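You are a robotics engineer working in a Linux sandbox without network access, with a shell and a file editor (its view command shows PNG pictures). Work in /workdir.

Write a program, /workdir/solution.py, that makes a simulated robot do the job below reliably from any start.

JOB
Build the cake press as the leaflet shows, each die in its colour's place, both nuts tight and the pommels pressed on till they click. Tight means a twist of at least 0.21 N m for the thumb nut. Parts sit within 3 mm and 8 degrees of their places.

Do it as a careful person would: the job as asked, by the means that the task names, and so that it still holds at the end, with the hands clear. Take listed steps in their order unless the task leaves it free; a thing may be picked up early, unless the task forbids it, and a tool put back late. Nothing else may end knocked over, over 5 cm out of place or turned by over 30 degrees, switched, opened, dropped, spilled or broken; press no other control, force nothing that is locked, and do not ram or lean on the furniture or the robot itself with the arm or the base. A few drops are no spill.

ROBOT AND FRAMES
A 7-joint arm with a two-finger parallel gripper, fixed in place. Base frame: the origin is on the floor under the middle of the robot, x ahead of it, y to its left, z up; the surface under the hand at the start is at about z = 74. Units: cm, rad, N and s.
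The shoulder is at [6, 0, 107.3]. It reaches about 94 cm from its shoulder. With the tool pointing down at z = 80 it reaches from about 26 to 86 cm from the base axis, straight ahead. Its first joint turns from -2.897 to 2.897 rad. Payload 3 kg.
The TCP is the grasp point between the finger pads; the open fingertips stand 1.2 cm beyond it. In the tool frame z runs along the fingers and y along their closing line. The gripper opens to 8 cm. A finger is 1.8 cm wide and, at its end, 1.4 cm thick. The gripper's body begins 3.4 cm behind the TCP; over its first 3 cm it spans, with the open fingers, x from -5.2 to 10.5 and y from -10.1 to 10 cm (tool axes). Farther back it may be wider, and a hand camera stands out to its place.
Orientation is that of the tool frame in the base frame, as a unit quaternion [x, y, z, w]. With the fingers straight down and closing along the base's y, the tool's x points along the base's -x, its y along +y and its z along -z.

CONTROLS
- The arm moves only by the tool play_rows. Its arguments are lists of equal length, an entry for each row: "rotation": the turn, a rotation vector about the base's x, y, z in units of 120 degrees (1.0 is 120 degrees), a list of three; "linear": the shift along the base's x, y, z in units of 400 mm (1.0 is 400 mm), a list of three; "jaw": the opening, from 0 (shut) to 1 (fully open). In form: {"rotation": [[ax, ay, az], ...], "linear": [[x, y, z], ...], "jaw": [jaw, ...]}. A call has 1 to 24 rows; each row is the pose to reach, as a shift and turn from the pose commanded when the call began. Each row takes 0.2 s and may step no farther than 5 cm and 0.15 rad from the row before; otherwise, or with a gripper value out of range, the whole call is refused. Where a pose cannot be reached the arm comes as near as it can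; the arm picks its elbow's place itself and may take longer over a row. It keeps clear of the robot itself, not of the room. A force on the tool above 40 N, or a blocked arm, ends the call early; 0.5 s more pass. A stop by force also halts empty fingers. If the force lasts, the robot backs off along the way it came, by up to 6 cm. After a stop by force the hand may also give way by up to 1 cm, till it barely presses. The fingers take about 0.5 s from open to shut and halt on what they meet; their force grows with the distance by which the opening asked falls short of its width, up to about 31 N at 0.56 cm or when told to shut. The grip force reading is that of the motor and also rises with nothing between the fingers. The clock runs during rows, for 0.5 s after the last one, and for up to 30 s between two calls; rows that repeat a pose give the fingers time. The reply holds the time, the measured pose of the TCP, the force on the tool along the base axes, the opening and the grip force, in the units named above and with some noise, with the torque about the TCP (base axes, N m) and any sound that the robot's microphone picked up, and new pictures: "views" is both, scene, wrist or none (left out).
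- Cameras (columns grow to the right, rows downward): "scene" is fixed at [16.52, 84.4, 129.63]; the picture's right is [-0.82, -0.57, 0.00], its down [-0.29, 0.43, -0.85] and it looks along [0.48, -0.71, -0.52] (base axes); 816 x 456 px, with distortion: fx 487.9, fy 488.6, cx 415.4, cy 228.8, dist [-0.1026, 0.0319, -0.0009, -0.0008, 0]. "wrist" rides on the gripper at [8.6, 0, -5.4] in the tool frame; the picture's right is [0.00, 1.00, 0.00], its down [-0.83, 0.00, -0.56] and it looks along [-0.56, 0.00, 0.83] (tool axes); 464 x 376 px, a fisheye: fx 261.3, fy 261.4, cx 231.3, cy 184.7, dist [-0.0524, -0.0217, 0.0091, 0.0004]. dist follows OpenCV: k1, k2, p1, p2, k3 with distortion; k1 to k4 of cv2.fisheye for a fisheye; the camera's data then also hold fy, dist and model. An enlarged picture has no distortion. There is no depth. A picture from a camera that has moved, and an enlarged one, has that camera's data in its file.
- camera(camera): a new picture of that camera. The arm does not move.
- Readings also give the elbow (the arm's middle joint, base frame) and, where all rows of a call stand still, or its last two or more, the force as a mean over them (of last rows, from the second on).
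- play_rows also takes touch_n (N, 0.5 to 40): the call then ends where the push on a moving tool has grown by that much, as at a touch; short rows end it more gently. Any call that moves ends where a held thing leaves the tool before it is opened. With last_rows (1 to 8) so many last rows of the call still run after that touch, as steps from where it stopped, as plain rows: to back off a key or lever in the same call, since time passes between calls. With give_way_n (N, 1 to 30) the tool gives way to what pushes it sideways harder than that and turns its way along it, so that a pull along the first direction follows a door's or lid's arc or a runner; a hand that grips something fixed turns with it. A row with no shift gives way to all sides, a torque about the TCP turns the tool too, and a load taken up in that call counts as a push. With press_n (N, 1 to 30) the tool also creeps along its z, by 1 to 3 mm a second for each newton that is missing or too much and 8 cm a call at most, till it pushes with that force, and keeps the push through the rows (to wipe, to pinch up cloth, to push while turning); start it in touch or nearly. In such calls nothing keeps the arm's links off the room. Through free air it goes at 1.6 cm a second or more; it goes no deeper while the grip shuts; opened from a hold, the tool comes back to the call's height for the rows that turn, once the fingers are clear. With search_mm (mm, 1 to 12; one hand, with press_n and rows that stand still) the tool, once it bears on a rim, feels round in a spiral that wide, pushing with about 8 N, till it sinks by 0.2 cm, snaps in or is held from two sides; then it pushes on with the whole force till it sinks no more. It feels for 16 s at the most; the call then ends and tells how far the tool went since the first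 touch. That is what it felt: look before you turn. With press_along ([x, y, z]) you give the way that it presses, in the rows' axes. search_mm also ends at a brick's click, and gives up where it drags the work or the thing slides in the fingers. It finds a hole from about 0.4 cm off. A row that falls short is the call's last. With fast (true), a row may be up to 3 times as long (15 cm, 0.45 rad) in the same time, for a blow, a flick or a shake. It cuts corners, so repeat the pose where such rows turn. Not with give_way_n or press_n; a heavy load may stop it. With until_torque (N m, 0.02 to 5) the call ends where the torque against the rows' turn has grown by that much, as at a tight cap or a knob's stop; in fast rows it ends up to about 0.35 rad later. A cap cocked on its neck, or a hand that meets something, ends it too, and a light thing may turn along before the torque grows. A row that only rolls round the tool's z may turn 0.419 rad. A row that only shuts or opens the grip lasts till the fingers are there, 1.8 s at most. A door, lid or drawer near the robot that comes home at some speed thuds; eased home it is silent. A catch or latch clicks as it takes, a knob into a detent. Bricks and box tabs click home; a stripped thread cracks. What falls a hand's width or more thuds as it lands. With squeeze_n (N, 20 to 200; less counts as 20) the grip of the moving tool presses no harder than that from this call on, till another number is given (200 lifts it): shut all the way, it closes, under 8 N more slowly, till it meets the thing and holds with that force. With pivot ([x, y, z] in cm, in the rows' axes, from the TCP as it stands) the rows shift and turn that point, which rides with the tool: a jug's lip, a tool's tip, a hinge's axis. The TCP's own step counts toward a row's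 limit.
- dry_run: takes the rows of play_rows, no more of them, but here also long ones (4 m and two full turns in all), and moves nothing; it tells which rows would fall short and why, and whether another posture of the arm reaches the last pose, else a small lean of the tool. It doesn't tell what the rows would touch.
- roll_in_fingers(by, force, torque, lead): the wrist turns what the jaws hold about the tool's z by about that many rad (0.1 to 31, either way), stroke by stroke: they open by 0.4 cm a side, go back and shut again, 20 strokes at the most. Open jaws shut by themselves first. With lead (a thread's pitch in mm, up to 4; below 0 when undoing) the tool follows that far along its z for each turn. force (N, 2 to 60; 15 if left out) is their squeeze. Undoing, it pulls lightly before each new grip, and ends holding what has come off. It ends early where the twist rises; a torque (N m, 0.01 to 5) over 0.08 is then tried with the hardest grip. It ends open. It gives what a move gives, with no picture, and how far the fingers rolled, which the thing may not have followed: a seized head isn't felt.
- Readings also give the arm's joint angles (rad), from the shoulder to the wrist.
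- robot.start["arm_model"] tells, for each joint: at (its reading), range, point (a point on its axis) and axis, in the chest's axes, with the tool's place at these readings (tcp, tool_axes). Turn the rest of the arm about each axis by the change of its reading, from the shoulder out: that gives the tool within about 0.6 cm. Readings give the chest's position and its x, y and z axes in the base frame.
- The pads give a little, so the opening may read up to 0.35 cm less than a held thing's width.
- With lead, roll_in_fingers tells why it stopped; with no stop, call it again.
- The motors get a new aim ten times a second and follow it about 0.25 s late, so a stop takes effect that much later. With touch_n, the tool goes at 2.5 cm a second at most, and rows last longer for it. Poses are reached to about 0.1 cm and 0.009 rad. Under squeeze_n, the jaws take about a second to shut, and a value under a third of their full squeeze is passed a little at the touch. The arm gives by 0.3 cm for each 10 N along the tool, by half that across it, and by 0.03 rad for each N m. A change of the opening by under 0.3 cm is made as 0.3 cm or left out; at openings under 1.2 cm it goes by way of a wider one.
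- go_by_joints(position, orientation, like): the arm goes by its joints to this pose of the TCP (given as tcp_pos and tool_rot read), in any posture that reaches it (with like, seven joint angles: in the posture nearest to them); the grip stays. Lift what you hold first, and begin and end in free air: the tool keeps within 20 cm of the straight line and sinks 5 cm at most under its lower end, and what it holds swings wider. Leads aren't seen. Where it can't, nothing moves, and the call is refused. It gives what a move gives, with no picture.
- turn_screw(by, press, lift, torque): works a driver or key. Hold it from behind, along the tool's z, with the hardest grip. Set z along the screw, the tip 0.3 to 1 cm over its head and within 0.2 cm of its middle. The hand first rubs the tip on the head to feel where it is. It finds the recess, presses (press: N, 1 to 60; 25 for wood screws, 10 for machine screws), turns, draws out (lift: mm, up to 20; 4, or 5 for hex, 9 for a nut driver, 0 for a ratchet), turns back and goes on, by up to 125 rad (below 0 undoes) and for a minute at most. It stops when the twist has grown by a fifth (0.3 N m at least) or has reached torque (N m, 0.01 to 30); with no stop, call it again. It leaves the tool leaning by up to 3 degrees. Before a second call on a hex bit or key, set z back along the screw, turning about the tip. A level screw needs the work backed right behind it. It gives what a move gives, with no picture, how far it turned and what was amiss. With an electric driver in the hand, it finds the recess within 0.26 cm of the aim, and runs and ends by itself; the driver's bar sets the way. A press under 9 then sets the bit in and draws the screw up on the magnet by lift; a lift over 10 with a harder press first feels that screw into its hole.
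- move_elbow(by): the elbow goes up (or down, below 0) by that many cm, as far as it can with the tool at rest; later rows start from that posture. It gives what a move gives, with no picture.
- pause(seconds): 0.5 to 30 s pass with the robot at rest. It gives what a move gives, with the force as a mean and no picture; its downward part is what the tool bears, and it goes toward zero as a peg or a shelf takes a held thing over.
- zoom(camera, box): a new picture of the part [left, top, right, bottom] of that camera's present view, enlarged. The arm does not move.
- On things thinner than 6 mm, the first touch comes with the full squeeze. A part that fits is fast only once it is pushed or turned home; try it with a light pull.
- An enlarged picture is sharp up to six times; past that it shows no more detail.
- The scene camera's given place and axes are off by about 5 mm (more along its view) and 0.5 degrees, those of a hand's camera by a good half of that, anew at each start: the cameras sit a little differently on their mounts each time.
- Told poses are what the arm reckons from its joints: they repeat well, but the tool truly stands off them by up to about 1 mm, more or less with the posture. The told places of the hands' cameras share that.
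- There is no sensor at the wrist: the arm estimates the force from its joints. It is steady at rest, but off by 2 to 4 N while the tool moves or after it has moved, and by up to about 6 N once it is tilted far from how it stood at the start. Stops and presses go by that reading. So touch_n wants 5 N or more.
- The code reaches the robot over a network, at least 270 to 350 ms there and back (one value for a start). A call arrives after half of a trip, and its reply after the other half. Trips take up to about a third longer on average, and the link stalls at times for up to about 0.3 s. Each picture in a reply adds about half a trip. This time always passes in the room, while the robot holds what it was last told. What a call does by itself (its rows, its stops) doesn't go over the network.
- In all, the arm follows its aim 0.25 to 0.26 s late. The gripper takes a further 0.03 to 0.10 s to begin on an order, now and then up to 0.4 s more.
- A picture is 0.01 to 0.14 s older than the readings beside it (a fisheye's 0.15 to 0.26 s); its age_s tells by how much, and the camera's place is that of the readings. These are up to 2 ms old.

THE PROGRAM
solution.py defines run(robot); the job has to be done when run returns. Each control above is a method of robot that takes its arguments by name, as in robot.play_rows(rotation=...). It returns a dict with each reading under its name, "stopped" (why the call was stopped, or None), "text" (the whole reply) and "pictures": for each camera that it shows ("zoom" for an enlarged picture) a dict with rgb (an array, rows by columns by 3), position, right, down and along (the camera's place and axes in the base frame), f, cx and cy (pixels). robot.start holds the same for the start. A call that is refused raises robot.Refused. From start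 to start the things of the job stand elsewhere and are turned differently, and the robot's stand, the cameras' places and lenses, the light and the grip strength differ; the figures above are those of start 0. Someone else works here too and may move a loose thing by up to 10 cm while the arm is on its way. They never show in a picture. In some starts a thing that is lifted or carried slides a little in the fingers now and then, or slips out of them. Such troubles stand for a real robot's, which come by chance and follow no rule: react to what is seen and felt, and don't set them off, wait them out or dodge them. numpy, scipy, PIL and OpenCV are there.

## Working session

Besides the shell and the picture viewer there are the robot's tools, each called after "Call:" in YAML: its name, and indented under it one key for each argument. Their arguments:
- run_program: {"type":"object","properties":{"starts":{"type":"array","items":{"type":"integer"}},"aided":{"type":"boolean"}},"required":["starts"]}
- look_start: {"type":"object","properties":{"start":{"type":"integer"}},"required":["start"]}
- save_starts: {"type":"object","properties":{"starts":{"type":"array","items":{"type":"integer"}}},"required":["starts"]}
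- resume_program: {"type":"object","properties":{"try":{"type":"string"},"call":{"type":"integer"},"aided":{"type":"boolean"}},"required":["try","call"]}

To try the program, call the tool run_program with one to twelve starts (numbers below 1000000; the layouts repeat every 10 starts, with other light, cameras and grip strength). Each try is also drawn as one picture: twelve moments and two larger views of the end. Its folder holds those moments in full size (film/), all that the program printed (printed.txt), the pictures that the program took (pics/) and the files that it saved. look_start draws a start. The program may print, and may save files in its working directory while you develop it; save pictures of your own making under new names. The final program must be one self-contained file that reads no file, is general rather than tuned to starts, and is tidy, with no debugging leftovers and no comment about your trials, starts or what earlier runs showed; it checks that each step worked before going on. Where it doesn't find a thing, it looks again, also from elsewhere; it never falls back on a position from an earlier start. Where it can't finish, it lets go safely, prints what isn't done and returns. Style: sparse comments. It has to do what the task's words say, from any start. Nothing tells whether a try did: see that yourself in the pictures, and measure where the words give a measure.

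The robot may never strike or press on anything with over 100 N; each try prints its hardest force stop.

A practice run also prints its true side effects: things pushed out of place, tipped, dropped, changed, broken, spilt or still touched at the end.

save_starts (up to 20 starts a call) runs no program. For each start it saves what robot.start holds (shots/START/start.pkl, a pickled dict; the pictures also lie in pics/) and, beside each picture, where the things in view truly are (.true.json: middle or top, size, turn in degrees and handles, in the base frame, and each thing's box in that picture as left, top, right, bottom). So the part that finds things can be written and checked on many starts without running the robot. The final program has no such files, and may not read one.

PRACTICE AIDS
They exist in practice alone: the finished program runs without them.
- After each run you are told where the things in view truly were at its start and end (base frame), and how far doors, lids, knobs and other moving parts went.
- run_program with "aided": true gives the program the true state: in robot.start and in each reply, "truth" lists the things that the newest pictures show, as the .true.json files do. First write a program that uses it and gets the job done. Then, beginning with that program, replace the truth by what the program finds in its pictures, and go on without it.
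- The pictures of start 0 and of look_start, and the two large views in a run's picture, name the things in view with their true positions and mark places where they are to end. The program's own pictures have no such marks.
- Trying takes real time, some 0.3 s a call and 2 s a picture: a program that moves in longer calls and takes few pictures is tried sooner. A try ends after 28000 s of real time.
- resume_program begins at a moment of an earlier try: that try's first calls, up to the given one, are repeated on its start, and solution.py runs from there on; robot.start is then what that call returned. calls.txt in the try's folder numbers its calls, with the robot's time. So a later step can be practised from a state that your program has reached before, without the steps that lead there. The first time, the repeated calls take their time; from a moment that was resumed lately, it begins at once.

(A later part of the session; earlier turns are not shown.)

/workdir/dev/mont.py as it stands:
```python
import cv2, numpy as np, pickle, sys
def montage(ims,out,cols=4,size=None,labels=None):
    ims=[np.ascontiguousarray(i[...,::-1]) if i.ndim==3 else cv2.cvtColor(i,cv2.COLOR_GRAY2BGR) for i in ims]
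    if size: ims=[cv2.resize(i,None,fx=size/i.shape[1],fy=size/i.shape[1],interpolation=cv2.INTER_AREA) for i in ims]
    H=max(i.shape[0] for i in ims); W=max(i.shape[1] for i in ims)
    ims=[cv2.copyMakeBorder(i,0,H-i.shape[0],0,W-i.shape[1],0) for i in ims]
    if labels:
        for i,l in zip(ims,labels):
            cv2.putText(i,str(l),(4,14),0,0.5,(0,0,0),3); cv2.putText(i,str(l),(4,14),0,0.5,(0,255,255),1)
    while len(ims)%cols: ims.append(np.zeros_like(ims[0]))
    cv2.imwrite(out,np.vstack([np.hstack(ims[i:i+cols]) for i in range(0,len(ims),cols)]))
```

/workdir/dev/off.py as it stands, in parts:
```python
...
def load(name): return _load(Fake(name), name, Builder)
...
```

```bash
cd /workdir; cat src/k_job.py; ls dev; cat dev/build.sh dev/t_job.py dev/t_stress.py dev/lg.sh
```

```text
@dataclass
class Step:
    """One part going on; heights are those of its underside over the base's top."""
    kind: Kind
    along: float
    seat: float
    rims: tuple             # heights at which it has to enter something, the first one first
    top: object             # what shows of it when it sits
    target: object = None   # what shows of its seat
    target_at: float = 0.0
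    tap: float = 0.0        # the opening at which the fingertips can press on it

    @property
    def entry(self):
        return self.rims[0]


def leaflet():
    stations, stem_top = (0, -PITCH, PITCH), RED.height + PLUNGERS.height
    bar_top = SHOULDER + BAR.height
    return [Step(PLATE, 0, 0, (STUD_TOP, SHOULDER), PLATE.shape),
            *(Step(kind, x, 0, (PLATE.height, PEG.height), DIE_TOP)
              for kind, x in zip((RED, YELLOW, GREEN), stations)),
            *(Step(TUBES, x, 0, (RED.height, PLATE.height), TUBE_TOP, DIE_TOP, tap=3.4) for x in stations),
            *(Step(PLUNGERS, x, RED.height, (TUBES.height,), STEM_TOP, TUBE_TOP) for x in stations),
            Step(BAR, 0, SHOULDER, (stem_top, STUD_TOP), BAR.shape),
            *(Step(BUSHES, x, bar_top - 1.04, (stem_top, bar_top), FLANGE, STEM_TOP, RED.height, 1.4) for x in stations),
            *(Step(NUTS, x, bar_top, (STUD_TOP,), NUT, STUD) for x in (-SPAN, SPAN)),
            *(Step(POMMELS, x, stem_top - 1.2, (stem_top,), POMMEL, STEM_TOP, RED.height) for x in stations)]


class Builder(Handler):
    """Puts the press together."""
    TWIST, LEAD, TRIES = 0.32, 1.25, 9

    def __init__(self, robot):
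        super().__init__(robot)
        self.steps, self.mislaid, self.doubt_base = leaflet(), None, False

    def seat_of(self, step):
        return self.base.pose @ Pose(np.array([step.along, 0, step.seat]))

    def press_before(self, kind):
        """The press as it will stand when the last part of this kind is fetched."""
        steps = leaflet()
        last = max(i for i, step in enumerate(steps) if step.kind is kind)
        return [Thing(step.kind, self.seat_of(step), True) for step in steps[:last]]

    def make_room(self):
        """Moves the parts aside that the growing press would keep the hand from."""
        room, kinds = self.room, list(dict.fromkeys(step.kind for step in leaflet()))
        for i, kind in enumerate(kinds):
            for thing in room.loose(kind):
                gone = [t for earlier in kinds[:i] for t in room.loose(earlier)]
                with room.imagining(self.press_before(kind), gone):
                    hemmed_in = not self.grasp_for(thing, margin=0.8)
                if hemmed_in and thing in room.things:
                    note('make room', kind.name, thing.pose.p)
                    self.take(thing)
                    self.park()

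    def at_seat(self, step, hands, opening):
        """Of the hand's poses at a seat, the one that leaves it most room."""
        seat, twists = self.seat_of(step), [self.arm.stance(hand)[3] for hand in hands]
        hand = self.room.best([(h, 0.1 * abs(t - 0.3) + 0.2 * (t > 2.9)) for h, t in zip(hands, twists)],
                              hand_boxes(opening), [t for t in self.room.things if t.fitted and t.covers(seat.p, 0)])
        if not hand:
            raise Trouble(f'the hand has no room to fit the {step.kind.name}')
        return hand

    def turns(self, step, pose):
        spins = (0, 180) if step.kind.length else range(0, 360, 5)
        return [pose.moved(0, np.radians(spin) * Z) for spin in spins]

    def aim(self, step):
        """Brings the held part over its seat, from the side of the press, and measures where it has to go."""
        kind, base, arm = step.kind, self.base.pose, self.arm
        hands = [self.holding(pose) for pose in self.turns(step, self.seat_of(step))]
        seat = self.at_seat(step, hands, min(kind.width + 1.2, 8)) @ self.held.pose
        hand = self.at_height(seat, step.entry + 2.1)
        side = self.at_height(seat, 3.5).moved(9 * np.sign(base.into(arm.aim.p)[1]) * base.R[:, 1])
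        self.travel(hand, [side] * bool(apart(arm.aim.p, hand.p) > 9 and arm.reaches(side, 1)))
        rim = ball(level(seat.p, base.p[2] + step.entry), min(step.target.radius, kind.width / 2) + 0.5) if step.target else ()
        view = self.check_hold(also=rim)
        if not self.holds_well():
            raise Trouble(f'the {kind.name} has slid in the fingers')
        if not step.target:
            return seat
        view.cover(arm.pose.out(self.held.points()))
        target = base @ Pose(np.array([step.along, 0, step.target_at]))
        for play in (0.4, 0.9) if step.target is STEM_TOP else (0.16,):
            pose, support = search(view, step.target, [target], [play, play, 0.03, 0, 0, 0], [(X, play), (Y, play)], 0.04)
            note('target', kind.name, support, base.R.T @ (pose.p - target.p), hand.R.T @ (pose.p - target.p), np.degrees(arm.stance(hand)[3]))
            if support > 0.55 and apart(pose.p, target.p) < 1.1 * play:
                return seat.moved(pose.p - target.p)
        return seat

    def height(self):
        return (self.arm.pose @ self.held.pose).p[2] - self.base.pose.p[2]

    def at_height(self, pose, height):
        """The hand's pose that holds the part straight over this pose, at a height above the base."""
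        return self.holding(Pose(level(pose.p, self.base.pose.p[2] + height), pose.R))

    def on_rim(self, step):
        return any(-0.25 < self.height() - rim < 0.2 for rim in step.rims)

    def bear_down(self, goal, force):
        """Goes down to the goal and on, until the hand pushes with this force."""
        arm = self.arm
        goal = goal.moved(-(0.4 + 0.06 * force) * Z)
        return arm.follow([goal], max(0.12, arm.aim.gap(goal)[0] / 23.5), touch_n=force)

    def lower(self, step, seat):
        """Threads the held part onto its seat and pushes it home; tells whether it has gone in."""
        arm, centre = self.arm, Pose(self.seat_of(step).p, seat.R)
        arm.go(self.at_height(seat, step.entry + 0.35), step=0.4)
        path = [self.at_height(seat, step.entry - 0.3)]
        if step.kind is BUSHES:
            # The stem has some play: the bush draws it into the middle of the bar's hole.
            seat = centre
            path += [self.at_height(seat, step.rims[1] + 0.6)]
        if step.entry - step.seat > 3:
            path += [self.at_height(seat, max(step.seat + 1, step.rims[1] + 0.4))]
        if not arm.follow(path, 0.14, touch_n=6):
            self.bear_down(self.holding(seat), 6)
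        note('lowered', step.kind.name, self.height() - step.seat, (arm.pose @ self.held.pose).p - seat.p, arm.reading['wrist_force'])
        for _ in step.rims:
            if self.on_rim(step):
                arm.play([arm.aim] * 3, press_n=12, search_mm=2.5)
                note('searched', self.height() - step.seat, (arm.pose @ self.held.pose).p - seat.p, arm.reading['stopped'])
        if step.kind is not NUTS and step.seat + 0.12 < self.height() < step.entry - 0.1:
            self.bear_down(self.at_height(arm.pose @ self.held.pose, step.seat), 24)
            note('pushed', self.height() - step.seat, (arm.pose @ self.held.pose).p - seat.p, arm.sounds)
            if self.height() < step.seat + 0.3:
                arm.go(arm.aim.moved(level(self.holding(centre).p - arm.aim.p, 0.05)), step=0.1)
        if step.seat - 0.4 < self.height() < step.rims[-1] - 0.25:
            return True
        arm.creep(arm.aim.moved((step.entry + 2.1 - self.height()) * Z))
        return False

    def seen_on_seat(self, step, thing):
        """Looks at a part that was put on, and returns by how much it stands proud."""
        seat = Pose(self.seat_of(step).p, thing.pose.R)
        rise = min(step.entry - step.seat, 2.0)
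        points = Thing(step.kind, seat).points()
        points = points[points[:, 2] > seat.p[2] + step.kind.height - 2]
        view = self.eye.look(np.vstack([points + shift for shift in ball(rise / 2 * Z, 0.3 + rise / 2)]))
        spread, axes = [0.1, 0.1, 0.3, 0, 0, 0.01], [(X, 0.16), (Y, 0.16), (Z, rise / 2 + 0.2)]
        pose, support = max(search(view, step.top, [seat.moved((rise / 2 - 0.1) * Z)], spread, axes, 0.08),
                            fit([view], step.top, seat, spread), key=lambda found: found[1])
        note('seated', step.kind.name, support, self.base.pose.R.T @ (pose.p - seat.p))
        if support < 0.45 or apart(pose.p, seat.p) > 0.4:
            if thing.stray:
                self.room.things.remove(thing)
                self.mislaid = seat.p
            thing.stray = self.doubt_base = True
            raise Trouble(f'the {step.kind.name} was not seen on its seat')
        thing.pose, thing.stray = pose, False
        return pose.p[2] - seat.p[2]

    def hover(self, step, point, opening):
        """Brings the fingertips over a point of the press, and returns the pose in which they touch it."""
        arm, hand = self.arm, Pose(point + 1.2 * Z, self.base.pose.R @ DOWN)
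        hand = self.at_seat(step, self.turns(step, hand), opening)
        arm.jaw = opening
        self.travel(hand.moved(Z))
        return hand

    def tap(self, step, thing, force):
        """Presses on a part with the fingertips; returns by how much it then stands proud."""
        point = thing.pose.out([PITCH / 2 * bool(step.kind.length), 0, step.kind.height])
        hand = self.hover(step, point, step.tap)
        self.bear_down(hand.moved((self.seat_of(step).p[2] - thing.pose.p[2]) * Z), force)
        note('tapped', self.arm.pose.p - hand.p, self.arm.sounds)
        self.arm.go(hand.moved(0.8 * Z), step=0.5)
        self.arm.grip(min(step.kind.width + 1.2, 8))
        return self.seen_on_seat(step, thing)

    def screw(self, step, thing):
        """Runs a nut down its stud until it bears on the bar with the wanted twist."""
        arm, by = self.arm, 25
        for _ in range(8):
            grasp = Pose(level(self.seat_of(step).p, thing.pose.p[2] + NUTS.tips + 1.2),
                         turn(swing(arm.aim.R[:, 2], -Z)) @ arm.aim.R)
            arm.creep(Pose(level(grasp.p, arm.aim.p[2]), grasp.R))
            arm.creep(grasp)
            stopped = arm.call('roll_in_fingers', by=by, force=15, torque=self.TWIST, lead=np.copysign(self.LEAD, by))
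            note('rolled', arm.reading['fingers rolled'], stopped, arm.reading['ft_torque'], arm.sounds)
            arm.grip(NUTS.width + 1.2)
            proud, tight = self.seen_on_seat(step, thing), 'torque asked' in str(stopped)
            if tight and proud < 0.2:
                arm.creep(arm.aim.moved(2.5 * Z))
                return
            by = -7 if tight and by > 0 else 25
        raise Trouble('the thumb nut did not come tight')

    def finish(self, step, thing):
        """Checks a part that is on its seat, and does what it still takes to make it fast."""
        proud = self.seen_on_seat(step, thing)
        if step.kind is NUTS:
            return self.screw(step, thing)
        for force in (30, 38):
            if proud > 0.15 or (step.kind is POMMELS and 'snap' not in self.arm.sounds):
                proud = self.tap(step, thing, force)
        if proud > 0.25:
            self.pick(thing)
            raise Trouble(f'the {step.kind.name} did not go home')

    def on_seat(self, step):
        return next((t for t in self.room.things
                     if t.kind is step.kind and t.fitted and apart(t.pose.p, self.seat_of(step).p) < 2), None)

    def fit_part(self, step):
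        thing = self.on_seat(step)
        if thing:
            top = self.seat_of(step).p + (min(step.entry - step.seat, 2) + step.kind.height) * Z
            self.hover(step, top, min(step.kind.width + 1.2, 8))
        else:
            self.fetch(step.kind)
            self.arm.sounds = ''
            if not any(self.lower(step, self.aim(step)) for _ in range(2)):
                self.doubt_base = True
                raise Trouble(f'the {step.kind.name} did not go onto its seat')
            thing = self.let_go(True)
        self.finish(step, thing)

    def recover(self, step):
        """After a mishap: draws back, sets down what the hand still holds, and looks for what it has lost."""
        arm = self.arm
        if self.held and not arm.loaded:
            lost, self.held = arm.pose @ self.held.pose, None
            if step and apart(lost.p, self.seat_of(step).p) < 2 and not self.on_seat(step):
                self.room.things.append(Thing(step.kind, self.seat_of(step), fitted=True))
            else:
                self.mislaid = lost.p
        arm.follow([arm.aim @ Pose(-2.5 * Z)], 0.5, touch_n=8)
        if self.held:
            self.check_hold(strict=False)
            self.park()
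        arm.jaw = 8.0 if arm.pose.p[2] > self.room.table + 18 else arm.jaw
        if self.doubt_base:
            self.doubt_base = False
            self.follow_base()
        if self.mislaid is not None:
            place, self.mislaid = self.mislaid, None
            self.take_stock(self.look_over(place))

    def persist(self, action, step=None):
        """Does something, and after a mishap sets things right and tries again."""
        for attempt in range(self.TRIES):
            try:
                if attempt:
                    self.recover(step)
                return action(step) if step else action()
            except Trouble as trouble:
                note('TROUBLE', trouble)
                print(f'Try {attempt + 1}: {trouble}.')
        raise Trouble(f'{self.TRIES} tries failed')

    def build(self):
        self.persist(self.gauge)
        self.persist(self.survey)
        with suppress(Trouble):
            self.persist(self.make_room)
        while self.steps:
            note('STEP', _dump(self, f'state{19 - len(self.steps):02d}.pkl'))
            self.persist(self.fit_part, self.steps[0])
            self.steps.pop(0)

    def withdraw(self):
        """Ends with the hand empty and well above the table."""
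        arm = self.arm
        with suppress(Trouble):
            if arm.loaded:
                self.park()
        with suppress(Trouble):
            if arm.loaded:
                arm.follow([Pose(level(arm.aim.p, self.room.table), arm.aim.R)], 0.5, touch_n=5)
                self.let_go(False)
        with suppress(Trouble):
            arm.follow([arm.aim.moved(max(self.room.table + 28 - arm.aim.p[2], 0) * Z)], 1)
            arm.grip(8)


def run(robot):
    builder = Builder(robot)
    try:
        builder.build()
        print('The press is built.')
    except Trouble as trouble:
        print(f'Stopped, as {trouble}. Not fitted: {", ".join(step.kind.name for step in builder.steps)}.')
    finally:
        builder.withdraw()
base.py
build.sh
cal1.py
cal2.py
common.py
cover.py
d1.py
d2.py
d3.py
d4.py
det1.py
det2.py
dims.py
ed.py
fk.py
harness.py
lg.sh
mont.py
off.py
pics.py
prof.py
raw.py
refit.py
sheet.py
show.py
st1.py
state.py
stats.py
t_drop.py
t_fine.py
t_job.py
t_reach.py
t_stress.py
t_survey.py
t_x.py
v1.py
#!/bin/bash
# build.sh [extra file]: development build
cd /workdir && cat src/[a-y]_*.py dev/state.py $1 dev/harness.py > solution.py && python -c "import ast;ast.parse(open('/workdir/solution.py').read())"

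# ---- development only: emulated drops ----
_RNG = [None]; _PLAN = {}; _INJ = [None]
def _plan(robot):
    rng = _RNG[0] = np.random.default_rng(int(np.asarray(robot.start['pictures']['scene']['rgb']).sum()))
    for i in rng.choice(np.arange(0, 19), 4, replace=False): _PLAN[int(i)] = ("move", float(rng.uniform(0.15, 0.92)))
    _PLAN[int(rng.choice([1, 2, 3, 4, 5, 6, 7, 8, 9]))] = ('tip', 0)
    note('PLAN', sorted(_PLAN.items()))
_play = Arm.play
def play(self, poses, **o):
    if _INJ[0] is None or len(poses) < 5: return _play(self, poses, **o)
    (frac, width), _INJ[0] = _INJ[0], None
    k = max(int(frac * len(poses)), 1); first = max(k - 20, 0)
    if first: _play(self, poses[:first])
    rows, aim = poses[first:k + 2], self.aim
    note('INJECT at', rows[min(k - first, len(rows) - 1)].p)
    self.reading = self.robot.play_rows(linear=[((r.p - aim.p) / 40).tolist() for r in rows], rotation=[(turn_of(r.R @ aim.R.T) / np.radians(120)).tolist() for r in rows],
        jaw=[0 if i < k - first else min((width + 0.9) / 8, 1) for i in range(len(rows))])
    self.aim = self.pose
    return _play(self, [self.aim] * 4)
Arm.play = play
_aim = Builder.aim
def aim(self, step):
    what = _PLAN.pop(19 - len(self.steps), None); arm = self.arm
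    if what and what[0] == 'move': _INJ[0] = (what[1], step.kind.width)
    if what and what[0] == 'tip':
        p = arm.aim.p; away = [level(arm.shoulder + r * heading(arm.bearing(p) + a), self.room.table) for r in (52, 60, 68) for a in np.arange(-1, 1, .1)]
        free = self.room.open_table(); spot = max(away, key=lambda q: min(free(q[None]), 12) - 0.02 * apart(q, p))
        self.travel(arm.at(spot + 18 * Z, np.pi / 2)); R = turn(np.radians(68 if step.kind is not PLUNGERS else 45) * arm.aim.R[:, 1]) @ arm.aim.R
        arm.go(Pose(arm.aim.p, R))
        low = min(arm.aim.out(self.held.points())[:, 2].min(), arm.aim.out(corners(hand_boxes(5)))[:, 2].min())
        arm.follow([arm.aim.moved((self.room.table + 2 - low) * Z)], 0.5, touch_n=10)
        note('INJECT tip', arm.aim.p, np.degrees((arm.aim @ self.held.pose).tilt))
        arm.loaded = False; arm.grip(8); arm.go(arm.aim.moved(12 * Z)); arm.go(arm.at(arm.aim.p, np.pi / 2)); arm.loaded = True; arm.grip(0)
    return _aim(self, step)
Builder.aim = aim
_run0 = run
def run(robot):
    _plan(robot); _run0(robot)
#!/bin/bash
# lg.sh RUN : shortened log
sed 's/stopped in row \([0-9]*\): the force on the tool changed.*as far along as the tool got/TOUCH\1/; s/; the commanded pose is now the measured one//' /workdir/runs/$1/${2:-log}.txt | cut -c1-${3:-200}
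```

```bash
cd /workdir; for f in state harness off pics ed t_drop t_x sheet raw cover; do echo "### $f"; cat dev/$f.py; done; ls runs | tail -30
```

```text
### state

_KINDS = {k.name: k for k in (*ROUND, PLATE, BAR, STAND, REST)}
def _dump(b, name):
    import pickle
    th = lambda t: (t.kind.name, t.pose.p, t.pose.R, t.fitted, t.stray, t.support, t.perched)
    pickle.dump(dict(mount=(b.eye.mount.p, b.eye.mount.R), axes=b.eye.axes, lens=(b.eye.lens, b.eye.distortion, b.eye.size), table=b.room.table, things=[th(t) for t in b.room.things],
        held=th(b.held) if b.held else None, seen=b.room.seen, wood=b.room.wood, clutter=b.room.clutter, card=b.room.card, aim=(b.arm.aim.p, b.arm.aim.R), jaw=b.arm.jaw, shoulder=b.arm.shoulder, left=len(b.steps)), open(name, 'wb'))
    return name
def _load(robot, name, cls):
    import pickle
    d = pickle.load(open(name, 'rb')); th = lambda t: Thing(_KINDS[t[0]], Pose(t[1], t[2]), *t[3:])
    b = cls.__new__(cls); a = b.arm = Arm.__new__(Arm); e = b.eye = Eye.__new__(Eye)
    a.robot, a.reading, a.jaw, a.aim, a.shoulder = robot, robot.start, d['jaw'], Pose(*d['aim']), d['shoulder']
    a.loaded, a.sounds, a.shunned = bool(d['held']), '', []
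    if 'tcp_pos' not in a.reading: a.reading = robot.pause(seconds=0.5)
    if a.aim.gap(a.pose)[0] > 0.5: note('DIVERGED', a.aim.p, a.pose.p); a.aim = a.pose
    e.arm, e.axes, e.mount = a, d['axes'], Pose(*d['mount']); e.lens, e.distortion, e.size = d['lens']
    r = b.room = Room(a, d['table']); r.things = [th(t) for t in d['things']]; r.seen, r.wood, r.clutter = d['seen'], d['wood'], d['clutter']
    if 'card' in d: r.card = d['card']
    else:
        d0 = pickle.load(open(name[:-6] + '00.pkl', 'rb')); w = r.wood; r.wood = d0['wood']; r.find_card(); r.wood = w
    b.base = [t for t in r.things if t.kind is STAND][0]; b.held = th(d['held']) if d['held'] else None
    b.kept_clear = []
    b.surveyed, b.mislaid, b.doubt_base, b.steps = True, None, False, leaflet()[19 - d.get('left', 19):]
    return b
### harness


# ---- development only ----
import pickle as _pk, time as _tm
_T0 = _tm.time(); _N = [0]; _LOG = []
def _fmt(a):
    if isinstance(a, (float, np.floating)): return f'{a:.3f}'.rstrip('0').rstrip('.')
    if isinstance(a, (list, tuple, np.ndarray)): return '[' + ' '.join(_fmt(x) for x in a) + ']'
    if isinstance(a, Pose): return _fmt(a.p) + _fmt(np.round(np.degrees(turn_of(a.R)), 2))
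    return str(a)
def note(*a):
    with open('log.txt', 'a') as f: f.write(f'#{_C[0]} ' + ' '.join(_fmt(x) for x in a) + '\n')
def _overlay(v, shape, pose):
    im = np.clip(v.rgb * min(2.0, 110 / v.rgb.mean()), 0, 255).astype(np.uint8)
    P, N = v.edges(shape, pose)
    if len(P):
        o, w = v.offsets(P, N, 2); ok = (abs(o) < max(1.1 * v.pixel(P), .015)) & (w > .2)
        for u, g in zip(v.project(P), ok): cv2.circle(im, tuple(np.round(u * 16).astype(int)), 16, (0, 255, 255) if g else (255, 0, 255), -1, cv2.LINE_AA, 4)
    return im
_search = search
def search(view, shape, poses, *a, **k):
    r = _search(view, shape, poses, *a, **k)
    im = _overlay(view, shape, r[0]); _N[0] += 1
    cv2.putText(im, f'#{_C[0]} {r[1]:.2f}', (4, 20), 0, .7, (255, 255, 0), 2)
    cv2.imwrite(f'fit_{_C[0]:04d}_{_N[0]:03d}.jpg', im[..., ::-1])
    return r
_C = [0]
class _Spy:
    def __init__(s, r): s._r = r; s.start = r.start; s.Refused = r.Refused
    def __getattr__(s, n):
        f = getattr(s._r, n)
        def g(**k):
            _C[0] += 1
            r = f(**k)
            with open('raw.txt', 'a') as o:
                o.write(f"#{_C[0]} {n} {len(k.get('jaw', []))} { {a: b for a, b in k.items() if a not in ('jaw', 'linear', 'rotation', 'box')} } " + ' '.join(_fmt(r.get(x)) for x in ('clock', 'tcp_pos', 'wrist_force', 'opening', 'grasp_force', 'joint angles', 'stopped') if x in r) + '\n')
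            with open('texts.txt', 'a') as o: o.write(f"#{_C[0]} {n}\n{r['text']}\n")
            return r
        return g
_run = run
def run(robot):
    try: _run(_Spy(robot))
    finally: note('end', _tm.time() - _T0, _tm.process_time())
### off
# offline: load a state without a robot
import sys; sys.path.insert(0,'/workdir/dev')
from common import *
exec(open('/workdir/dev/state.py').read())
def note(*a): print(*a)
class Fake:
    def __init__(s, name):
        d=pickle.load(open(name,'rb'))
        s.start=dict(tcp_pos=d['aim'][0], tool_rot=Rotation.from_matrix(d['aim'][1]).as_quat(), opening=d['jaw'])
def load(name): return _load(Fake(name), name, Builder)
import common
np.set_printoptions(precision=2, suppress=True, legacy='1.25')
common.note = note
### pics
# offline access to a run's enlarged pictures by call number
import sys; sys.path.insert(0,'/workdir/dev')
exec(open('/workdir/dev/off.py').read())
import re, os
from PIL import Image
MARGIN=.08
def views(run):
    calls=[]; tcp=None
    for l in open(f'{run}/raw.txt'):
        n=int(l.split()[0][1:])
        if ' zoom ' in l: calls.append((n,tcp,op))
        elif ' camera ' not in l and ' dry_run ' not in l:
            m=re.search(r'\} [\d.]+ \[([^\]]*)\] \[[^\]]*\] ([\d.]+)',l); tcp=np.array(m.group(1).split(),float); op=float(m.group(2))
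    fs=sorted(glob.glob(f'{run}/pics/*_zoom.png'),key=lambda f:int(os.path.basename(f).split('_')[0]))
    assert len(fs)==len(calls),(len(fs),len(calls))
    d=pickle.load(open(sorted(glob.glob(f'{run}/state*.pkl'))[-1],'rb')); mount=Pose(*d['mount'])
    def get(n):
        i=[c[0] for c in calls].index(n); s=json.load(open(fs[i][:-3]+'json')); s['rgb']=np.array(Image.open(fs[i]).convert('RGB'))
        t=Pose(calls[i][1],told(s).R); hand=Pose(t.p,t.R@d['axes'].T); cam=t@mount
        boxes=hand_boxes(calls[i][2])[:6]+np.array([[-MARGIN],[MARGIN]]); eye=hand.into(cam.p)
        def hidden(places):
            rays = hand.into(places) - eye
            cuts = (boxes[:, :, None] - eye) / np.where(np.abs(rays) < 1e-9, 1e-9, rays)
            enter, leave = cuts.min(1).max(-1), cuts.max(1).min(-1)
            return ((enter < np.minimum(leave, 1)) & (leave > 0)).any(0)
        v=View(s,cam,hidden); v.hand=hand
        return v
    return get,d
def centre_at(v,z):
    r=v.pose.R@np.r_[(v.size/2-v.centre)/v.f,1]; return v.pose.p+r*(z-v.pose.p[2])/r[2]
### ed
def edit(p,*pairs):
    p='/workdir/'+p; s=open(p).read()
    for a,b in pairs:
        assert s.count(a)==1,(p,a,s.count(a))
        s=s.replace(a,b)
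    open(p,'w').write(s)
### t_drop

def run(robot):
    b = Builder(robot); arm, room = b.arm, b.room
    b.find_base(); b.gauge(); b.survey()
    _dump(b, 'state00.pkl')
    arm.go(arm.at(np.array([55, 0, 100.])))
    for r, twist, lean, az in ((55, 180, 50, 0), (55, 180, 70, 0), (45, 180, 60, 0), (55, 0, -50, 0), (55, 0, 50, 90), (70, 0, -30, 0)):
        st = [r, 0, room.table + 3, np.radians(twist), *np.radians(lean) * heading(np.radians(az) - np.pi / 2)[:2]]
        a = arm.stance(arm.aim)
        rows = [arm.posed(s) for s in np.linspace(a, st, 9)[1:]]
        res = robot.dry_run(linear=[((row.p - arm.aim.p) / 40).tolist() for row in rows], rotation=[(turn_of(row.R @ arm.aim.R.T) / np.radians(120)).tolist() for row in rows], jaw=[1] * 8)
        note('dry', r, twist, lean, az, arm.reaches(rows[-1]), {k: v for k, v in res.items() if k != 'pictures'})
    plan = [(BUSHES, 0, 7), (BUSHES, 65, 4), (BUSHES, 100, 5), (POMMELS, 0, 7), (POMMELS, 70, 3), (POMMELS, 100, 4), (PLUNGERS, 0, 6), (PLUNGERS, 45, 2),
            (NUTS, 45, 3), (NUTS, 110, 4), (RED, 115, 4), (GREEN, 90, 1), (TUBES, 85, 0.7), (YELLOW, 0, 9)]
    for n, (kind, angle, height) in enumerate(plan):
        try:
            thing = min(b.loose(kind), key=lambda t: apart(t.pose.p, arm.shoulder))
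            thing = b.refind(thing); place = thing.pose.p.copy()
            lean = min(angle / 2, 45) if kind is not PLUNGERS else 0
            if lean > 20:
                def leaned(t, margin=0.15):
                    for l in np.radians([lean, 35, 28, 20, 10, 0]):
                        centre = t.pose.p + max(kind.tips + 0.7, 0.2 + 1.2 * np.cos(l) + 0.9 * abs(np.sin(l))) * Z
                        g = room.best([(arm.at(centre, tw, l), 0) for tw in (np.pi, 0)], hand_boxes(b.gape(kind)), [t], margin)
                        if g: return g
                b.grasp_for = leaned
            try: b.pick(thing)
            finally: b.__dict__.pop('grasp_for', None)
            st = arm.stance(arm.aim); l0 = np.linalg.norm(st[4:])
            arm.go(arm.aim.moved(14 * Z))
            up = arm.at(arm.aim.p, st[3], max(l0 - np.radians(angle), np.radians(-62)))
            arm.go(up)
            low = min((arm.aim @ b.held.pose).out(b.held.outline())[:, 2].min(), arm.aim.out(np.array([c for box in hand_boxes(5)[:8] for c in itertools.product(*box.T)]))[:, 2].min())
            arm.follow([arm.aim.moved((room.table + height - low) * Z)], 0.5, touch_n=8)
            note('DROP', n, kind.name, np.degrees((arm.pose @ b.held.pose).tilt), arm.pose.p, arm.reading['joint angles'], arm.aim.gap(arm.pose))
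            b.held = None; arm.grip(8); note('heard', arm.reading.get('heard'))
            arm.go(arm.aim.moved(10 * Z))
            spot = level(arm.shoulder + np.clip(apart(place, arm.shoulder) - 9, 30, 72) * heading(arm.bearing(place)), room.table + 27)
            b.travel(arm.at(spot)); arm.raise_elbow()
            b.eye.look(); note('WIDE', n, kind.name, place)
            _dump(b, f'state{n + 1:02d}.pkl')
            b.eye.look(ball(place + Z, 6)); note('ZOOM', n)
            room.things.append(Thing(kind, Pose(place), True))
        except Trouble as e:
            note('TROUBLE', n, e); b.held = None; arm.grip(8); arm.follow([arm.aim.moved(6 * Z)], 0.5, touch_n=8)
    for radius, angles in ((27, (-50, 0, 50)), (58, (56, 28, 0, -28, -56))):
        for angle in angles:
            b.overview(radius, arm.bearing(b.base.pose.p) + np.radians(angle)); note('OVER')
### t_x

def run(robot):
    b = _load(robot, '/workdir/runs/011_start0/state01.pkl', Builder); arm = b.arm
    arm.grip(0)
    p = b.base.pose.out([-18.5, 0, 0.2])
    goal = b.room.best(b.all_round(p), hand_boxes(0))
    note(goal, np.degrees(arm.stance(goal)[3]))
    b.travel(goal)
    s = arm.follow([goal.moved(5 * b.base.pose.R[:, 0])], 0.15, touch_n=30)
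    note(s, b.base.pose.into(arm.pose.p), arm.reading['wrist_force'])
    arm.go(arm.aim.moved(-1 * b.base.pose.R[:, 0]), arm.aim.moved(15 * Z), step=1)
### sheet
import sys,glob,cv2,re
sys.path.insert(0,'/workdir/dev')
from mont import montage
d=sys.argv[1]; lo,hi=int(sys.argv[2]),int(sys.argv[3]); size=int(sys.argv[4]) if len(sys.argv)>4 else 400
fs=[f for f in sorted(glob.glob(d+'/fit_*.jpg')) if lo<=int(re.search(r'fit_(\d+)',f).group(1))<=hi]
montage([cv2.imread(f)[...,::-1] for f in fs],'/tmp/m0.png',min(len(fs),max(1,1650//size)),size=size)
### raw
exec(open('/workdir/dev/pics.py').read())
run=sys.argv[1]; get,d=views('runs/'+run); ims=[]
for n in map(int,sys.argv[2:]):
    v=get(n); im=np.clip(v.rgb*min(2.2,115/v.rgb.mean()),0,255).astype(np.uint8); im=cv2.resize(im,(400,400)); cv2.putText(im,str(n),(5,25),0,.8,(255,255,0),2); ims.append(im)
while len(ims)%4 and len(ims)>4: ims.append(ims[0]*0)
Image.fromarray(np.vstack([np.hstack(ims[i:i+4]) for i in range(0,len(ims),4)])).save('/tmp/m0.png')
### cover
exec(open('/workdir/dev/off.py').read())
import time, multiprocessing as mp, collections
from PIL import Image
RUNS=["029_start27","029_start29","028_start22","028_start23"]
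STAGE={GREEN:3,TUBES:6,PLUNGERS:9,BUSHES:13,NUTS:15,POMMELS:18}
KINDS=list(STAGE)
def job(a):
    seed,ki=a; kind=KINDS[ki]; rng=np.random.default_rng(seed*10+ki)
    b=load(f'/workdir/runs/{RUNS[seed%4]}/state{STAGE[kind]:02d}.pkl'); room=b.room
    room.things=[t for t in room.things if t.fitted or t.kind in (STAND,REST)]
    obst=room.obstacles(others=False); tree=cKDTree(obst); out=[]
    while len(out)<12:
        tilt=rng.choice({GREEN:[0,180],TUBES:[0,90,90],PLUNGERS:[0,102,102],BUSHES:[0,63,63,180],NUTS:[0,40,180],POMMELS:[0,72,72,180]}[kind])
        loc=np.array([rng.uniform(-26,26),rng.choice([-1,1])*rng.uniform(0,18),0])
        p=level(b.base.pose.out(loc),room.table)
        t=Thing(kind,kind.resting(p,turn(rng.uniform(0,6.3)*Z)@turn(np.radians(tilt)*Y)),stray=True); P=t.points()
        if b.base.covers(P[P[:,2]<room.table+2.4],0).any() or tree.query(P)[0].min()<0.35: continue
        t0=time.time()
        r='ok' if b.grasp_for(t) else 'rough' if t.fallen and b.grasp_for(t,b.rough_grasps) else 'pinch' if apart(p,b.arm.shoulder)>82 and b.grasp_for(t,b.pinches) else 'NONE'
        far=np.sign(apart(p,b.arm.shoulder)-apart(b.base.pose.out([loc[0],0,0]),b.arm.shoulder))
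        ax=b.base.pose.R.T@t.pose.R[:,2]
        out.append((kind.name,tilt,r,round(loc[0],1),round(abs(loc[1])*far,1),round(apart(p,b.arm.shoulder),1),round(np.degrees(np.arctan2(ax[1]*np.sign(loc[1])*far,ax[0]))),seed%4,round(time.time()-t0,1)))
    return out
if __name__=='__main__':
    with mp.Pool() as pool: res=sum(pool.map(job,[(s,k) for s in range(int(sys.argv[1])) for k in range(6)]),[])
    c=collections.Counter((r[0],r[1],r[2]) for r in res)
    for k in sorted({k[:2] for k in c}): print(k,{w:c[k+(w,)] for w in ('ok','rough','pinch','NONE') if c[k+(w,)]})
    for r in sorted(res):
        if r[2]=='NONE': print(r)
    print('time',np.mean([r[-1] for r in res]),max(r[-1] for r in res))
025_start9
026_start9
027_start14
027_start16
027_start19
027_start8
028_start20
028_start21
028_start22
028_start23
028_start24
028_start25
028_start27
028_start29
029_start20
029_start21
029_start24
029_start25
029_start27
029_start29
030_start30
030_start31
030_start32
030_start33
030_start34
030_start35
030_start36
030_start37
030_start38
030_start39
```

```bash
cd /workdir; for s in 31 32; do echo "=== $s"; dev/lg.sh 030_start$s log 230 | awk '/INJECT/{n++} {a[NR]=$0; if(/INJECT/) last=NR} END{for(i=last-2;i<=last+40&&i<=NR;i++) print a[i]}'; done
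```

```text
=== 31
#583 grip 2.83 32.2
#585 hold pommel 0.917 [0.043 0.008 2.239] [0.072 0.009 -0.048] [-0 -0.381 0.001] 2.83
#585 INJECT at [64.923 -7.495 91.819]
#587 TROUBLE the part slipped out of the fingers
#590 seated pommel 0.171 [0.223 0.084 1.3]
#590 TROUBLE the pommel was not seen on its seat
#596 base support 0.393
#604 base support 0.491
#604 base again [-0.047 -0.001 0] 0.005
#606 seated pommel 0.212 [-0.16 0.149 1.36]
#606 TROUBLE the pommel was not seen on its seat
#612 base support 0.403
#620 base support 0.468
#620 base again [-0.054 -0.008 0] 0.047
#624 inspect [64.195 -3.849 74.08] [[pommel 25 0.35 -21 ^ [63.416 -3.571 77.816]] [pommel 17 0.35 -22 ^ [64.881 -3.465 74.546]] [pommel 23 0.32 -25 ^ [62.273 -3.605 79.777]]]
#625 inspect [58.982 -10.699 74.08] [[pommel 68 0.5 -13 ^ [56.976 -9.78 79.753]] [pommel 21 0.32 -25 ^ [59.695 -9.389 76.671]] [pommel 72 0.32 -32]]
#626 inspect [65.12 -19.16 74.08] [[pommel 61 0.53 -4 ^ [62.613 -18.585 77.511]] [pommel 61 0.47 -21 ^ [60.438 -16.963 81.349]] [pommel 22 0.31 -26 ^ [63.65 -18.553 77.511]]]
#627 inspect [58.416 5.67 74.08] [[pommel 69 0.46 -24 ^ [56.48 3.199 79.981]] [pommel 22 0.3 -30 ^ [58.925 6.777 75.245]] [pommel 1 0.25 -41 ^ [58.87 6.233 75.545]]]
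#630 inspect [65.778 -20.345 74.08] [[pommel 20 0.49 -5 ^ [65.613 -21.498 75.92]] [pommel 1 0.45 -11 ^ [64.899 -22.21 76.284]] [pommel 11 0.46 -13 ^ [63.387 -22.089 83.358]]]
#633 sight pommel 0.793 [-0.024 0.035 0.036] [0 0 0] [15 0 -0]
#636 grip 2.88 31.9
#638 hold pommel 0.921 [0.095 0.011 2.188] [0.1 0.005 -0.085] [0.036 -0.54 -0] 2.88
#641 hold pommel 0.944 [0.066 0.013 2.217] [-0.029 0.002 0.029] [-0.017 0.156 0] 2.88
#641 target pommel 0.854 [-0.022 0.148 0.003] [-0.149 -0.002 -0.005] 18.118
#644 lowered pommel 0.254 [-0.011 -0.025 0.252] [-0.9 -1.1 0.9]
#645 pushed 0.114 [0.112 -0.029 0.111] snap
#649 seated pommel 0.564 [-0.037 -0.006 0.156]
#652 tapped [0.299 -0.095 -0.105] snap
#655 seated pommel 0.533 [0.071 0.144 0.041]
#655 STEP state17.pkl
#661 sight pommel 0.84 [-0.025 0.028 0.046] [0 -0 0] [5 0 -0]
#664 grip 2.88 31.8
#666 hold pommel 0.921 [0.035 0.012 2.215] [0.048 0.013 -0.078] [-0.104 -0.457 -0] 2.88
#669 hold pommel 0.939 [0.015 0.01 2.233] [-0.02 -0.001 0.018] [0.028 0.034 0] 2.88
#669 target pommel 0.886 [0.024 0.007 0.007] [0.003 -0.025 -0.007] 24.328
#672 lowered pommel 0.217 [0.051 -0.005 0.211] [-0.4 -3.5 0.5]
#673 pushed 0.087 [0.055 0.046 0.081] snap
#677 seated pommel 0.825 [0.008 -0.105 -0.012]
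#677 STEP state18.pkl
#680 inspect [70.606 8.518 74.08] [[thumb nut 15 0.81 17 ^ [68.151 7.608 76.128]] [thumb nut 14 0.78 15 ^ [68.443 7.711 75.812]] [thumb nut 40 0.62 14]]
#681 inspect [58.824 -7.08 74.08] [[pommel 58 0.43 -23 ^ [56.499 -6.051 77.153]] [pommel 1 0.26 -39 ^ [59.167 -5.335 75.588]] [pommel 91 0.31 -40 ^ [59.056 -6.085 77.135]]]
#682 inspect [65.417 -7.567 74.08] [[pommel 128 0.61 17 ^ [63.46 -8.113 79.864]] [pommel 128 0.61 16 ^ [63.75 -8.153 79.492]] [pommel 29 0.45 -11 ^ [64.209 -6.573 77.977]]]
#683 inspect [65.216 0.543 74.08] [[pommel 129 0.61 17 ^ [63.182 1.067 79.885]] [pommel 128 0.61 16 ^ [62.855 -0.804 80.373]] [pommel 128 0.6 11 ^ [62.377 0.91 80.927]]]
=== 32
#407 grip 2.46 36.7
#409 hold bush 0.99 [-0.005 -0.002 2.331] [0.067 0.005 -0.036] [-0.072 0.417 0] 2.46
#409 INJECT at [53.895 17.809 88.315]
#411 TROUBLE the part slipped out of the fingers
#415 inspect [56.649 17.321 73.96] [[thumb nut 90 0.52 10] [thumb nut 40 0.51 9] [thumb nut 180 0.47 5]]
#416 inspect [57.646 11.836 73.96] [[bush 59 0.67 26 ^ [57.262 12.517 74.756]] [bush 63 0.34 -31] [bush 93 0.24 -83 ^ [57.935 12.462 77.756]]]
#421 sight bush 0.935 [0.131 -0.1 -0.044] [0 0 0] [-40 0 -0]
#424 grip 2.48 37.2
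#426 hold bush 0.974 [0.036 0.011 2.311] [0.053 0.004 -0.016] [0.188 0.382 -0] 2.46
#430 hold bush 0.964 [0.033 0.015 2.313] [-0.003 0.004 0.002] [-0.032 0 0] 2.46
#430 target bush 0.928 [0.041 0.014 0.005] [0.012 -0.042 -0.005] 15.024
#434 lowered bush 0.077 [0.022 -0.059 0.077] [0.3 2.3 -0.3]
#437 seated bush 0.746 [0.044 0.043 0.073]
#437 STEP state13.pkl
#440 inspect [58.068 12.475 73.96] [[bush 61 0.5 -11 ^ [56.54 11.882 75.904]] [bush 63 0.36 -26] [bush 0 0.22 -62]]
#441 inspect [56.731 17.11 73.96] [[thumb nut 90 0.6 24] [thumb nut 40 0.52 12] [thumb nut 0 0.5 7]]
#442 inspect [69.99 20.534 73.96] [[thumb nut 1 0.76 34 ^ [67.98 19.614 76.194]] [thumb nut 0 0.75 32 ^ [67.942 19.602 76.22]] [thumb nut 90 0.71 26 ^ [66.097 17.662 81.129]]]
#443 inspect [64.082 13.865 73.96] [[bush 56 0.4 -42 ^ [59.066 12.73 79.901]] [bush 93 0.34 -51 ^ [59.155 13.359 81.198]] [bush 56 0.37 -51 ^ [60.128 12.931 78.359]]]
#444 inspect [57.858 7.842 73.96] [[bush 60 0.58 8 ^ [57.359 9.11 74.265]] [bush 63 0.34 -30] [bush 2 0.29 -68 ^ [57.671 7.068 74.605]]]
#445 inspect [56.731 17.11 73.96] [[bush 63 0.47 7] [bush 0 0.39 -16] [bush 90 0.33 -34]]
#446 inspect [63.647 5.479 73.96] [[bush 89 0.38 -42 ^ [61.011 5.502 78.521]] [bush 56 0.38 -47 ^ [59.021 5.453 79.487]] [bush 56 0.35 -55 ^ [61.203 6.241 76.295]]]
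#447 inspect [57.79 22.177 73.96] [[bush 63 0.43 -5] [bush 62 0.49 -14 ^ [56.699 19.74 76.744]] [bush 62 0.26 -70 ^ [55.848 20.069 78.5]]]
#448 inspect [64.423 22.674 73.96] [[bush 92 0.44 -29 ^ [61.795 22.013 77.47]] [bush 56 0.41 -39 ^ [62.2 21.465 75.874]] [bush 56 0.4 -41 ^ [60.71 20.634 78.004]]]
#449 inspect [63.253 -3.217 73.96] [[bush 92 0.48 -20 ^ [59.086 -2.019 80.154]] [bush 90 0.43 -21 ^ [62.64 -3.53 76.105]] [bush 91 0.44 -31 ^ [59.404 -2.198 79.567]]]
#450 inspect [69.861 -0.911 73.96] [[bush 90 0.56 24] [bush 90 0.6 14 ^ [66.785 0.702 80.119]] [bush 90 0.5 -10 ^ [63.078 1.775 83.459]]]
#453 inspect [71.115 -1.555 73.96] [[bush 63 0.33 -34] [bush 63 0.31 -67 ^ [72.358 -3.891 75.831]] [bush 90 0.07 -73]]
#454 inspect [62.744 -1.537 73.96] [[bush 94 0.38 -44 ^ [65.285 -5.809 84.576]] [bush 92 0.34 -56 ^ [62.754 -3.766 76.973]] [bush 66 0.2 -62 ^ [63.561 -2.39 77.075]]]
#455 inspect [64.009 6.431 73.96] [[bush 95 0.37 -35 ^ [64.799 6.067 76.609]] [bush 63 0.31 -38] [bush 92 0.36 -50 ^ [63.488 2.326 78.47]]]
#456 inspect [64.675 14.839 73.96] [[bush 97 0.58 8 ^ [65.674 9.193 79.467]] [bush 98 0.49 -12 ^ [65.595 10.928 78.174]] [bush 63 0.37 -19]]
#457 inspect [58.669 9.53 73.96] [[bush 90 0.58 8 ^ [61.362 3.815 82.323]] [bush 90 0.55 0 ^ [60.173 7.107 79.072]] [bush 90 0.53 -4 ^ [59.263 9.626 76.568]]]
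#458 inspect [76.186 16.885 73.96] [[bush 140 0.51 -9 ^ [74.268 17.09 77.041]] [bush 95 0.47 -15 ^ [76.882 13.984 76.526]] [bush 90 0.38 -17]]
#459 inspect [89.065 5.888 73.96] [[bush 63 0.39 -15] [bush 90 0.36 -23] [bush 0 0.3 -42]]
#459 TROUBLE the bush is no longer where it was seen
#463 inspect [73.507 -44.455 73.96] [[bush 63 0.37 -23] [bush 90 0.2 -68] [bush 180 0.18 -75]]
#464 inspect [91.366 2.73 73.96] [[bush 90 0.39 -16] [bush 63 0.32 -36] [bush 180 0.28 -45]]
#467 inspect [63.959 -1.317 73.96] [[bush 93 0.63 21 ^ [65.792 -0.411 81.083]] [bush 91 0.62 17 ^ [65.792 -0.373 80.476]] [bush 91 0.62 16 ^ [65.794 -0.393 80.298]]]
#468 inspect [64.328 5.997 73.96] [[bush 90 0.66 26 ^ [63.656 3.205 87.12]] [bush 90 0.55 25] [bush 90 0.51 -10 ^ [63.683 6.23 79.335]]]
#472 inspect [53.717 2.473 73.96] [[bush 90 0.49 10] [bush 90 0.5 -12 ^ [62.282 3.245 85.085]] [bush 90 0.46 -24 ^ [59.831 0.96 82.301]]]
#473 inspect [62.28 1.078 73.96] [[bush 90 0.45 -24 ^ [63.92 1.726 80.082]] [bush 90 0.43 -28 ^ [62.146 1.288 77.32]] [bush 61 0.41 -40 ^ [67.13 1.626 79.958]]]
#474 inspect [66.977 5.728 73.96] [[bush 64 0.62 19 ^ [68.011 4.309 76.659]] [bush 63 0.5 12] [bush 0 0.22 -62]]
#475 inspect [53.751 0.723 73.96] [[bush 90 0.51 16] [bush 90 0.56 1 ^ [56.889 1.745 80.346]] [bush 90 0.51 -9 ^ [60.242 2.061 83.111]]]
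#476 inspect [63.184 18.843 73.96] [[bush 61 0.54 -3 ^ [65.971 16.554 75.925]] [bush 90 0.49 -17 ^ [63.265 19.955 76.84]] [bush 90 0.46 -20 ^ [64.408 16.513 79.92]]]
#477 inspect [85.605 10.747 73.96] [[bush 63 0.27 -44] [bush 90 0.27 -47] [bush 0 0.19 -56]]
```

```bash
cd /workdir; ls runs/030_start32 | grep -v fit_ | head -40; ls shots/0/pics; python - <<'E'
import json,glob
f=sorted(glob.glob('/workdir/shots/0/pics/*scene*.true.json'))[0]
d=json.load(open(f)); 
print(type(d)); 
for t in (d if isinstance(d,list) else d.get('things',d))[:30]: print(t)
E
tail -5 runs/030_start32/calls.txt; cat dev/common.py
```

```text
calls.txt
film
film.png
log.txt
pics
printed.txt
raw.txt
solution.py
state00.pkl
state01.pkl
state02.pkl
state03.pkl
state04.pkl
state05.pkl
state06.pkl
state07.pkl
state08.pkl
state09.pkl
state10.pkl
state11.pkl
state12.pkl
state13.pkl
texts.txt
000_scene.json
000_scene.png
000_scene.true.json
000_wrist.json
000_wrist.png
000_wrist.true.json
<class 'dict'>
{'name': 'press base', 'centre': [59.4, 6.5, 79.1], 'size': [32.0, 9.0, 10.2], 'yaw': -95.0, 'tilt': 0, 'foot_top_z': [74.0, 84.2], 'box': [390, 171, 510, 276]}
{'name': 'bed plate', 'centre': [73.3, 0.0, 75.6], 'size': [31.0, 5.8, 0.8], 'yaw': -87.0, 'tilt': 0, 'foot_top_z': [75.2, 76.0], 'box': [371, 173, 459, 234]}
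{'name': 'guide bar', 'centre': [48.0, 5.5, 74.5], 'size': [30.0, 3.6, 1.0], 'yaw': 83.0, 'tilt': 0, 'foot_top_z': [74.0, 75.0], 'box': [456, 216, 547, 287]}
{'name': 'yellow pattern die', 'centre': [39.5, 42.6, 74.8], 'size': [4.4, 4.4, 1.6], 'yaw': 155.0, 'tilt': 0, 'foot_top_z': [74.0, 75.6], 'box': [432, 367, 463, 398]}
{'name': 'forming tube', 'centre': [52.6, 36.4, 75.7], 'size': [4.9, 4.9, 3.4], 'yaw': -101.0, 'tilt': 0, 'foot_top_z': [74.0, 77.4], 'box': [384, 302, 414, 337]}
{'name': 'plunger', 'centre': [65.3, -23.6, 78.6], 'size': [4.4, 4.4, 9.2], 'yaw': 165.0, 'tilt': 0, 'foot_top_z': [74.0, 83.2], 'box': [485, 146, 498, 183]}
{'name': 'guide bush', 'centre': [55.3, -27.7, 74.9], 'size': [2.6, 2.6, 1.9], 'yaw': -119.0, 'tilt': 0, 'foot_top_z': [74.0, 75.9], 'box': [529, 174, 540, 184]}
{'name': 'red pattern die', 'centre': [79.7, 43.9, 74.8], 'size': [4.4, 4.4, 1.6], 'yaw': 19.0, 'tilt': 0, 'foot_top_z': [74.0, 75.6], 'box': [241, 278, 267, 299]}
{'name': 'forming tube', 'centre': [63.1, 30.4, 75.7], 'size': [4.9, 4.9, 3.4], 'yaw': 12.0, 'tilt': 0, 'foot_top_z': [74.0, 77.4], 'box': [357, 263, 385, 295]}
{'name': 'plunger', 'centre': [59.8, -15.5, 78.6], 'size': [4.4, 4.4, 9.2], 'yaw': 20.0, 'tilt': 0, 'foot_top_z': [74.0, 83.2], 'box': [493, 161, 508, 201]}
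{'name': 'guide bush', 'centre': [80.3, -11.4, 74.9], 'size': [2.6, 2.6, 1.9], 'yaw': -107.0, 'tilt': 0, 'foot_top_z': [74.0, 75.9], 'box': [415, 173, 425, 183]}
{'name': 'green pattern die', 'centre': [33.5, 16.7, 74.8], 'size': [4.4, 4.4, 1.6], 'yaw': -57.0, 'tilt': 0, 'foot_top_z': [74.0, 75.6], 'box': [539, 291, 566, 314]}
{'name': 'forming tube', 'centre': [62.4, 39.7, 75.7], 'size': [4.9, 4.9, 3.4], 'yaw': 26.0, 'tilt': 0, 'foot_top_z': [74.0, 77.4], 'box': [325, 290, 356, 324]}
{'name': 'plunger', 'centre': [48.2, -33.8, 78.6], 'size': [4.4, 4.4, 9.2], 'yaw': 166.0, 'tilt': 0, 'foot_top_z': [74.0, 83.2], 'box': [559, 148, 577, 185]}
{'name': 'guide bush', 'centre': [50.7, -16.1, 74.9], 'size': [2.6, 2.6, 1.9], 'yaw': -150.0, 'tilt': 0, 'foot_top_z': [74.0, 75.9], 'box': [528, 196, 540, 207]}
{'name': 'black pommel', 'centre': [76.6, -25.6, 75.4], 'size': [3.0, 3.0, 2.9], 'yaw': -15.0, 'tilt': 0, 'foot_top_z': [74.0, 76.9], 'box': [455, 156, 466, 168]}
589 1525.0 s zoom
590 1531.3 s zoom
591 1537.5 s zoom
592 1543.3 s play_rows
593 1545.0 s play_rows
import sys, glob, pickle, json
src=''.join(open(f).read() for f in sorted(glob.glob('/workdir/src/[a-y]_*.py')))
exec(compile(src,'src','exec'))
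from mont import montage
def told(s): return Pose(np.array(s['position'],float),Rotation.from_matrix(np.array([s['right'],s['down'],s['along']]).T).as_matrix())
def overlay(v,shape,pose,k=1):
    im=np.clip(v.rgb*min(2.0,110/v.rgb.mean()),0,255).astype(np.uint8)
    im=cv2.resize(im,None,fx=k,fy=k,interpolation=cv2.INTER_CUBIC)
    P,N=v.edges(shape,pose)
    if len(P):
        o,w=v.offsets(P,N,2); ok=(abs(o)<max(1.1*v.pixel(P),.015))&(w>.2)
        for u,g in zip(v.project(P),ok): cv2.circle(im,tuple(np.round(((u+.5)*k-.5)*16).astype(int)),16,(0,255,255) if g else (255,0,255),-1,cv2.LINE_AA,4)
    return im
```

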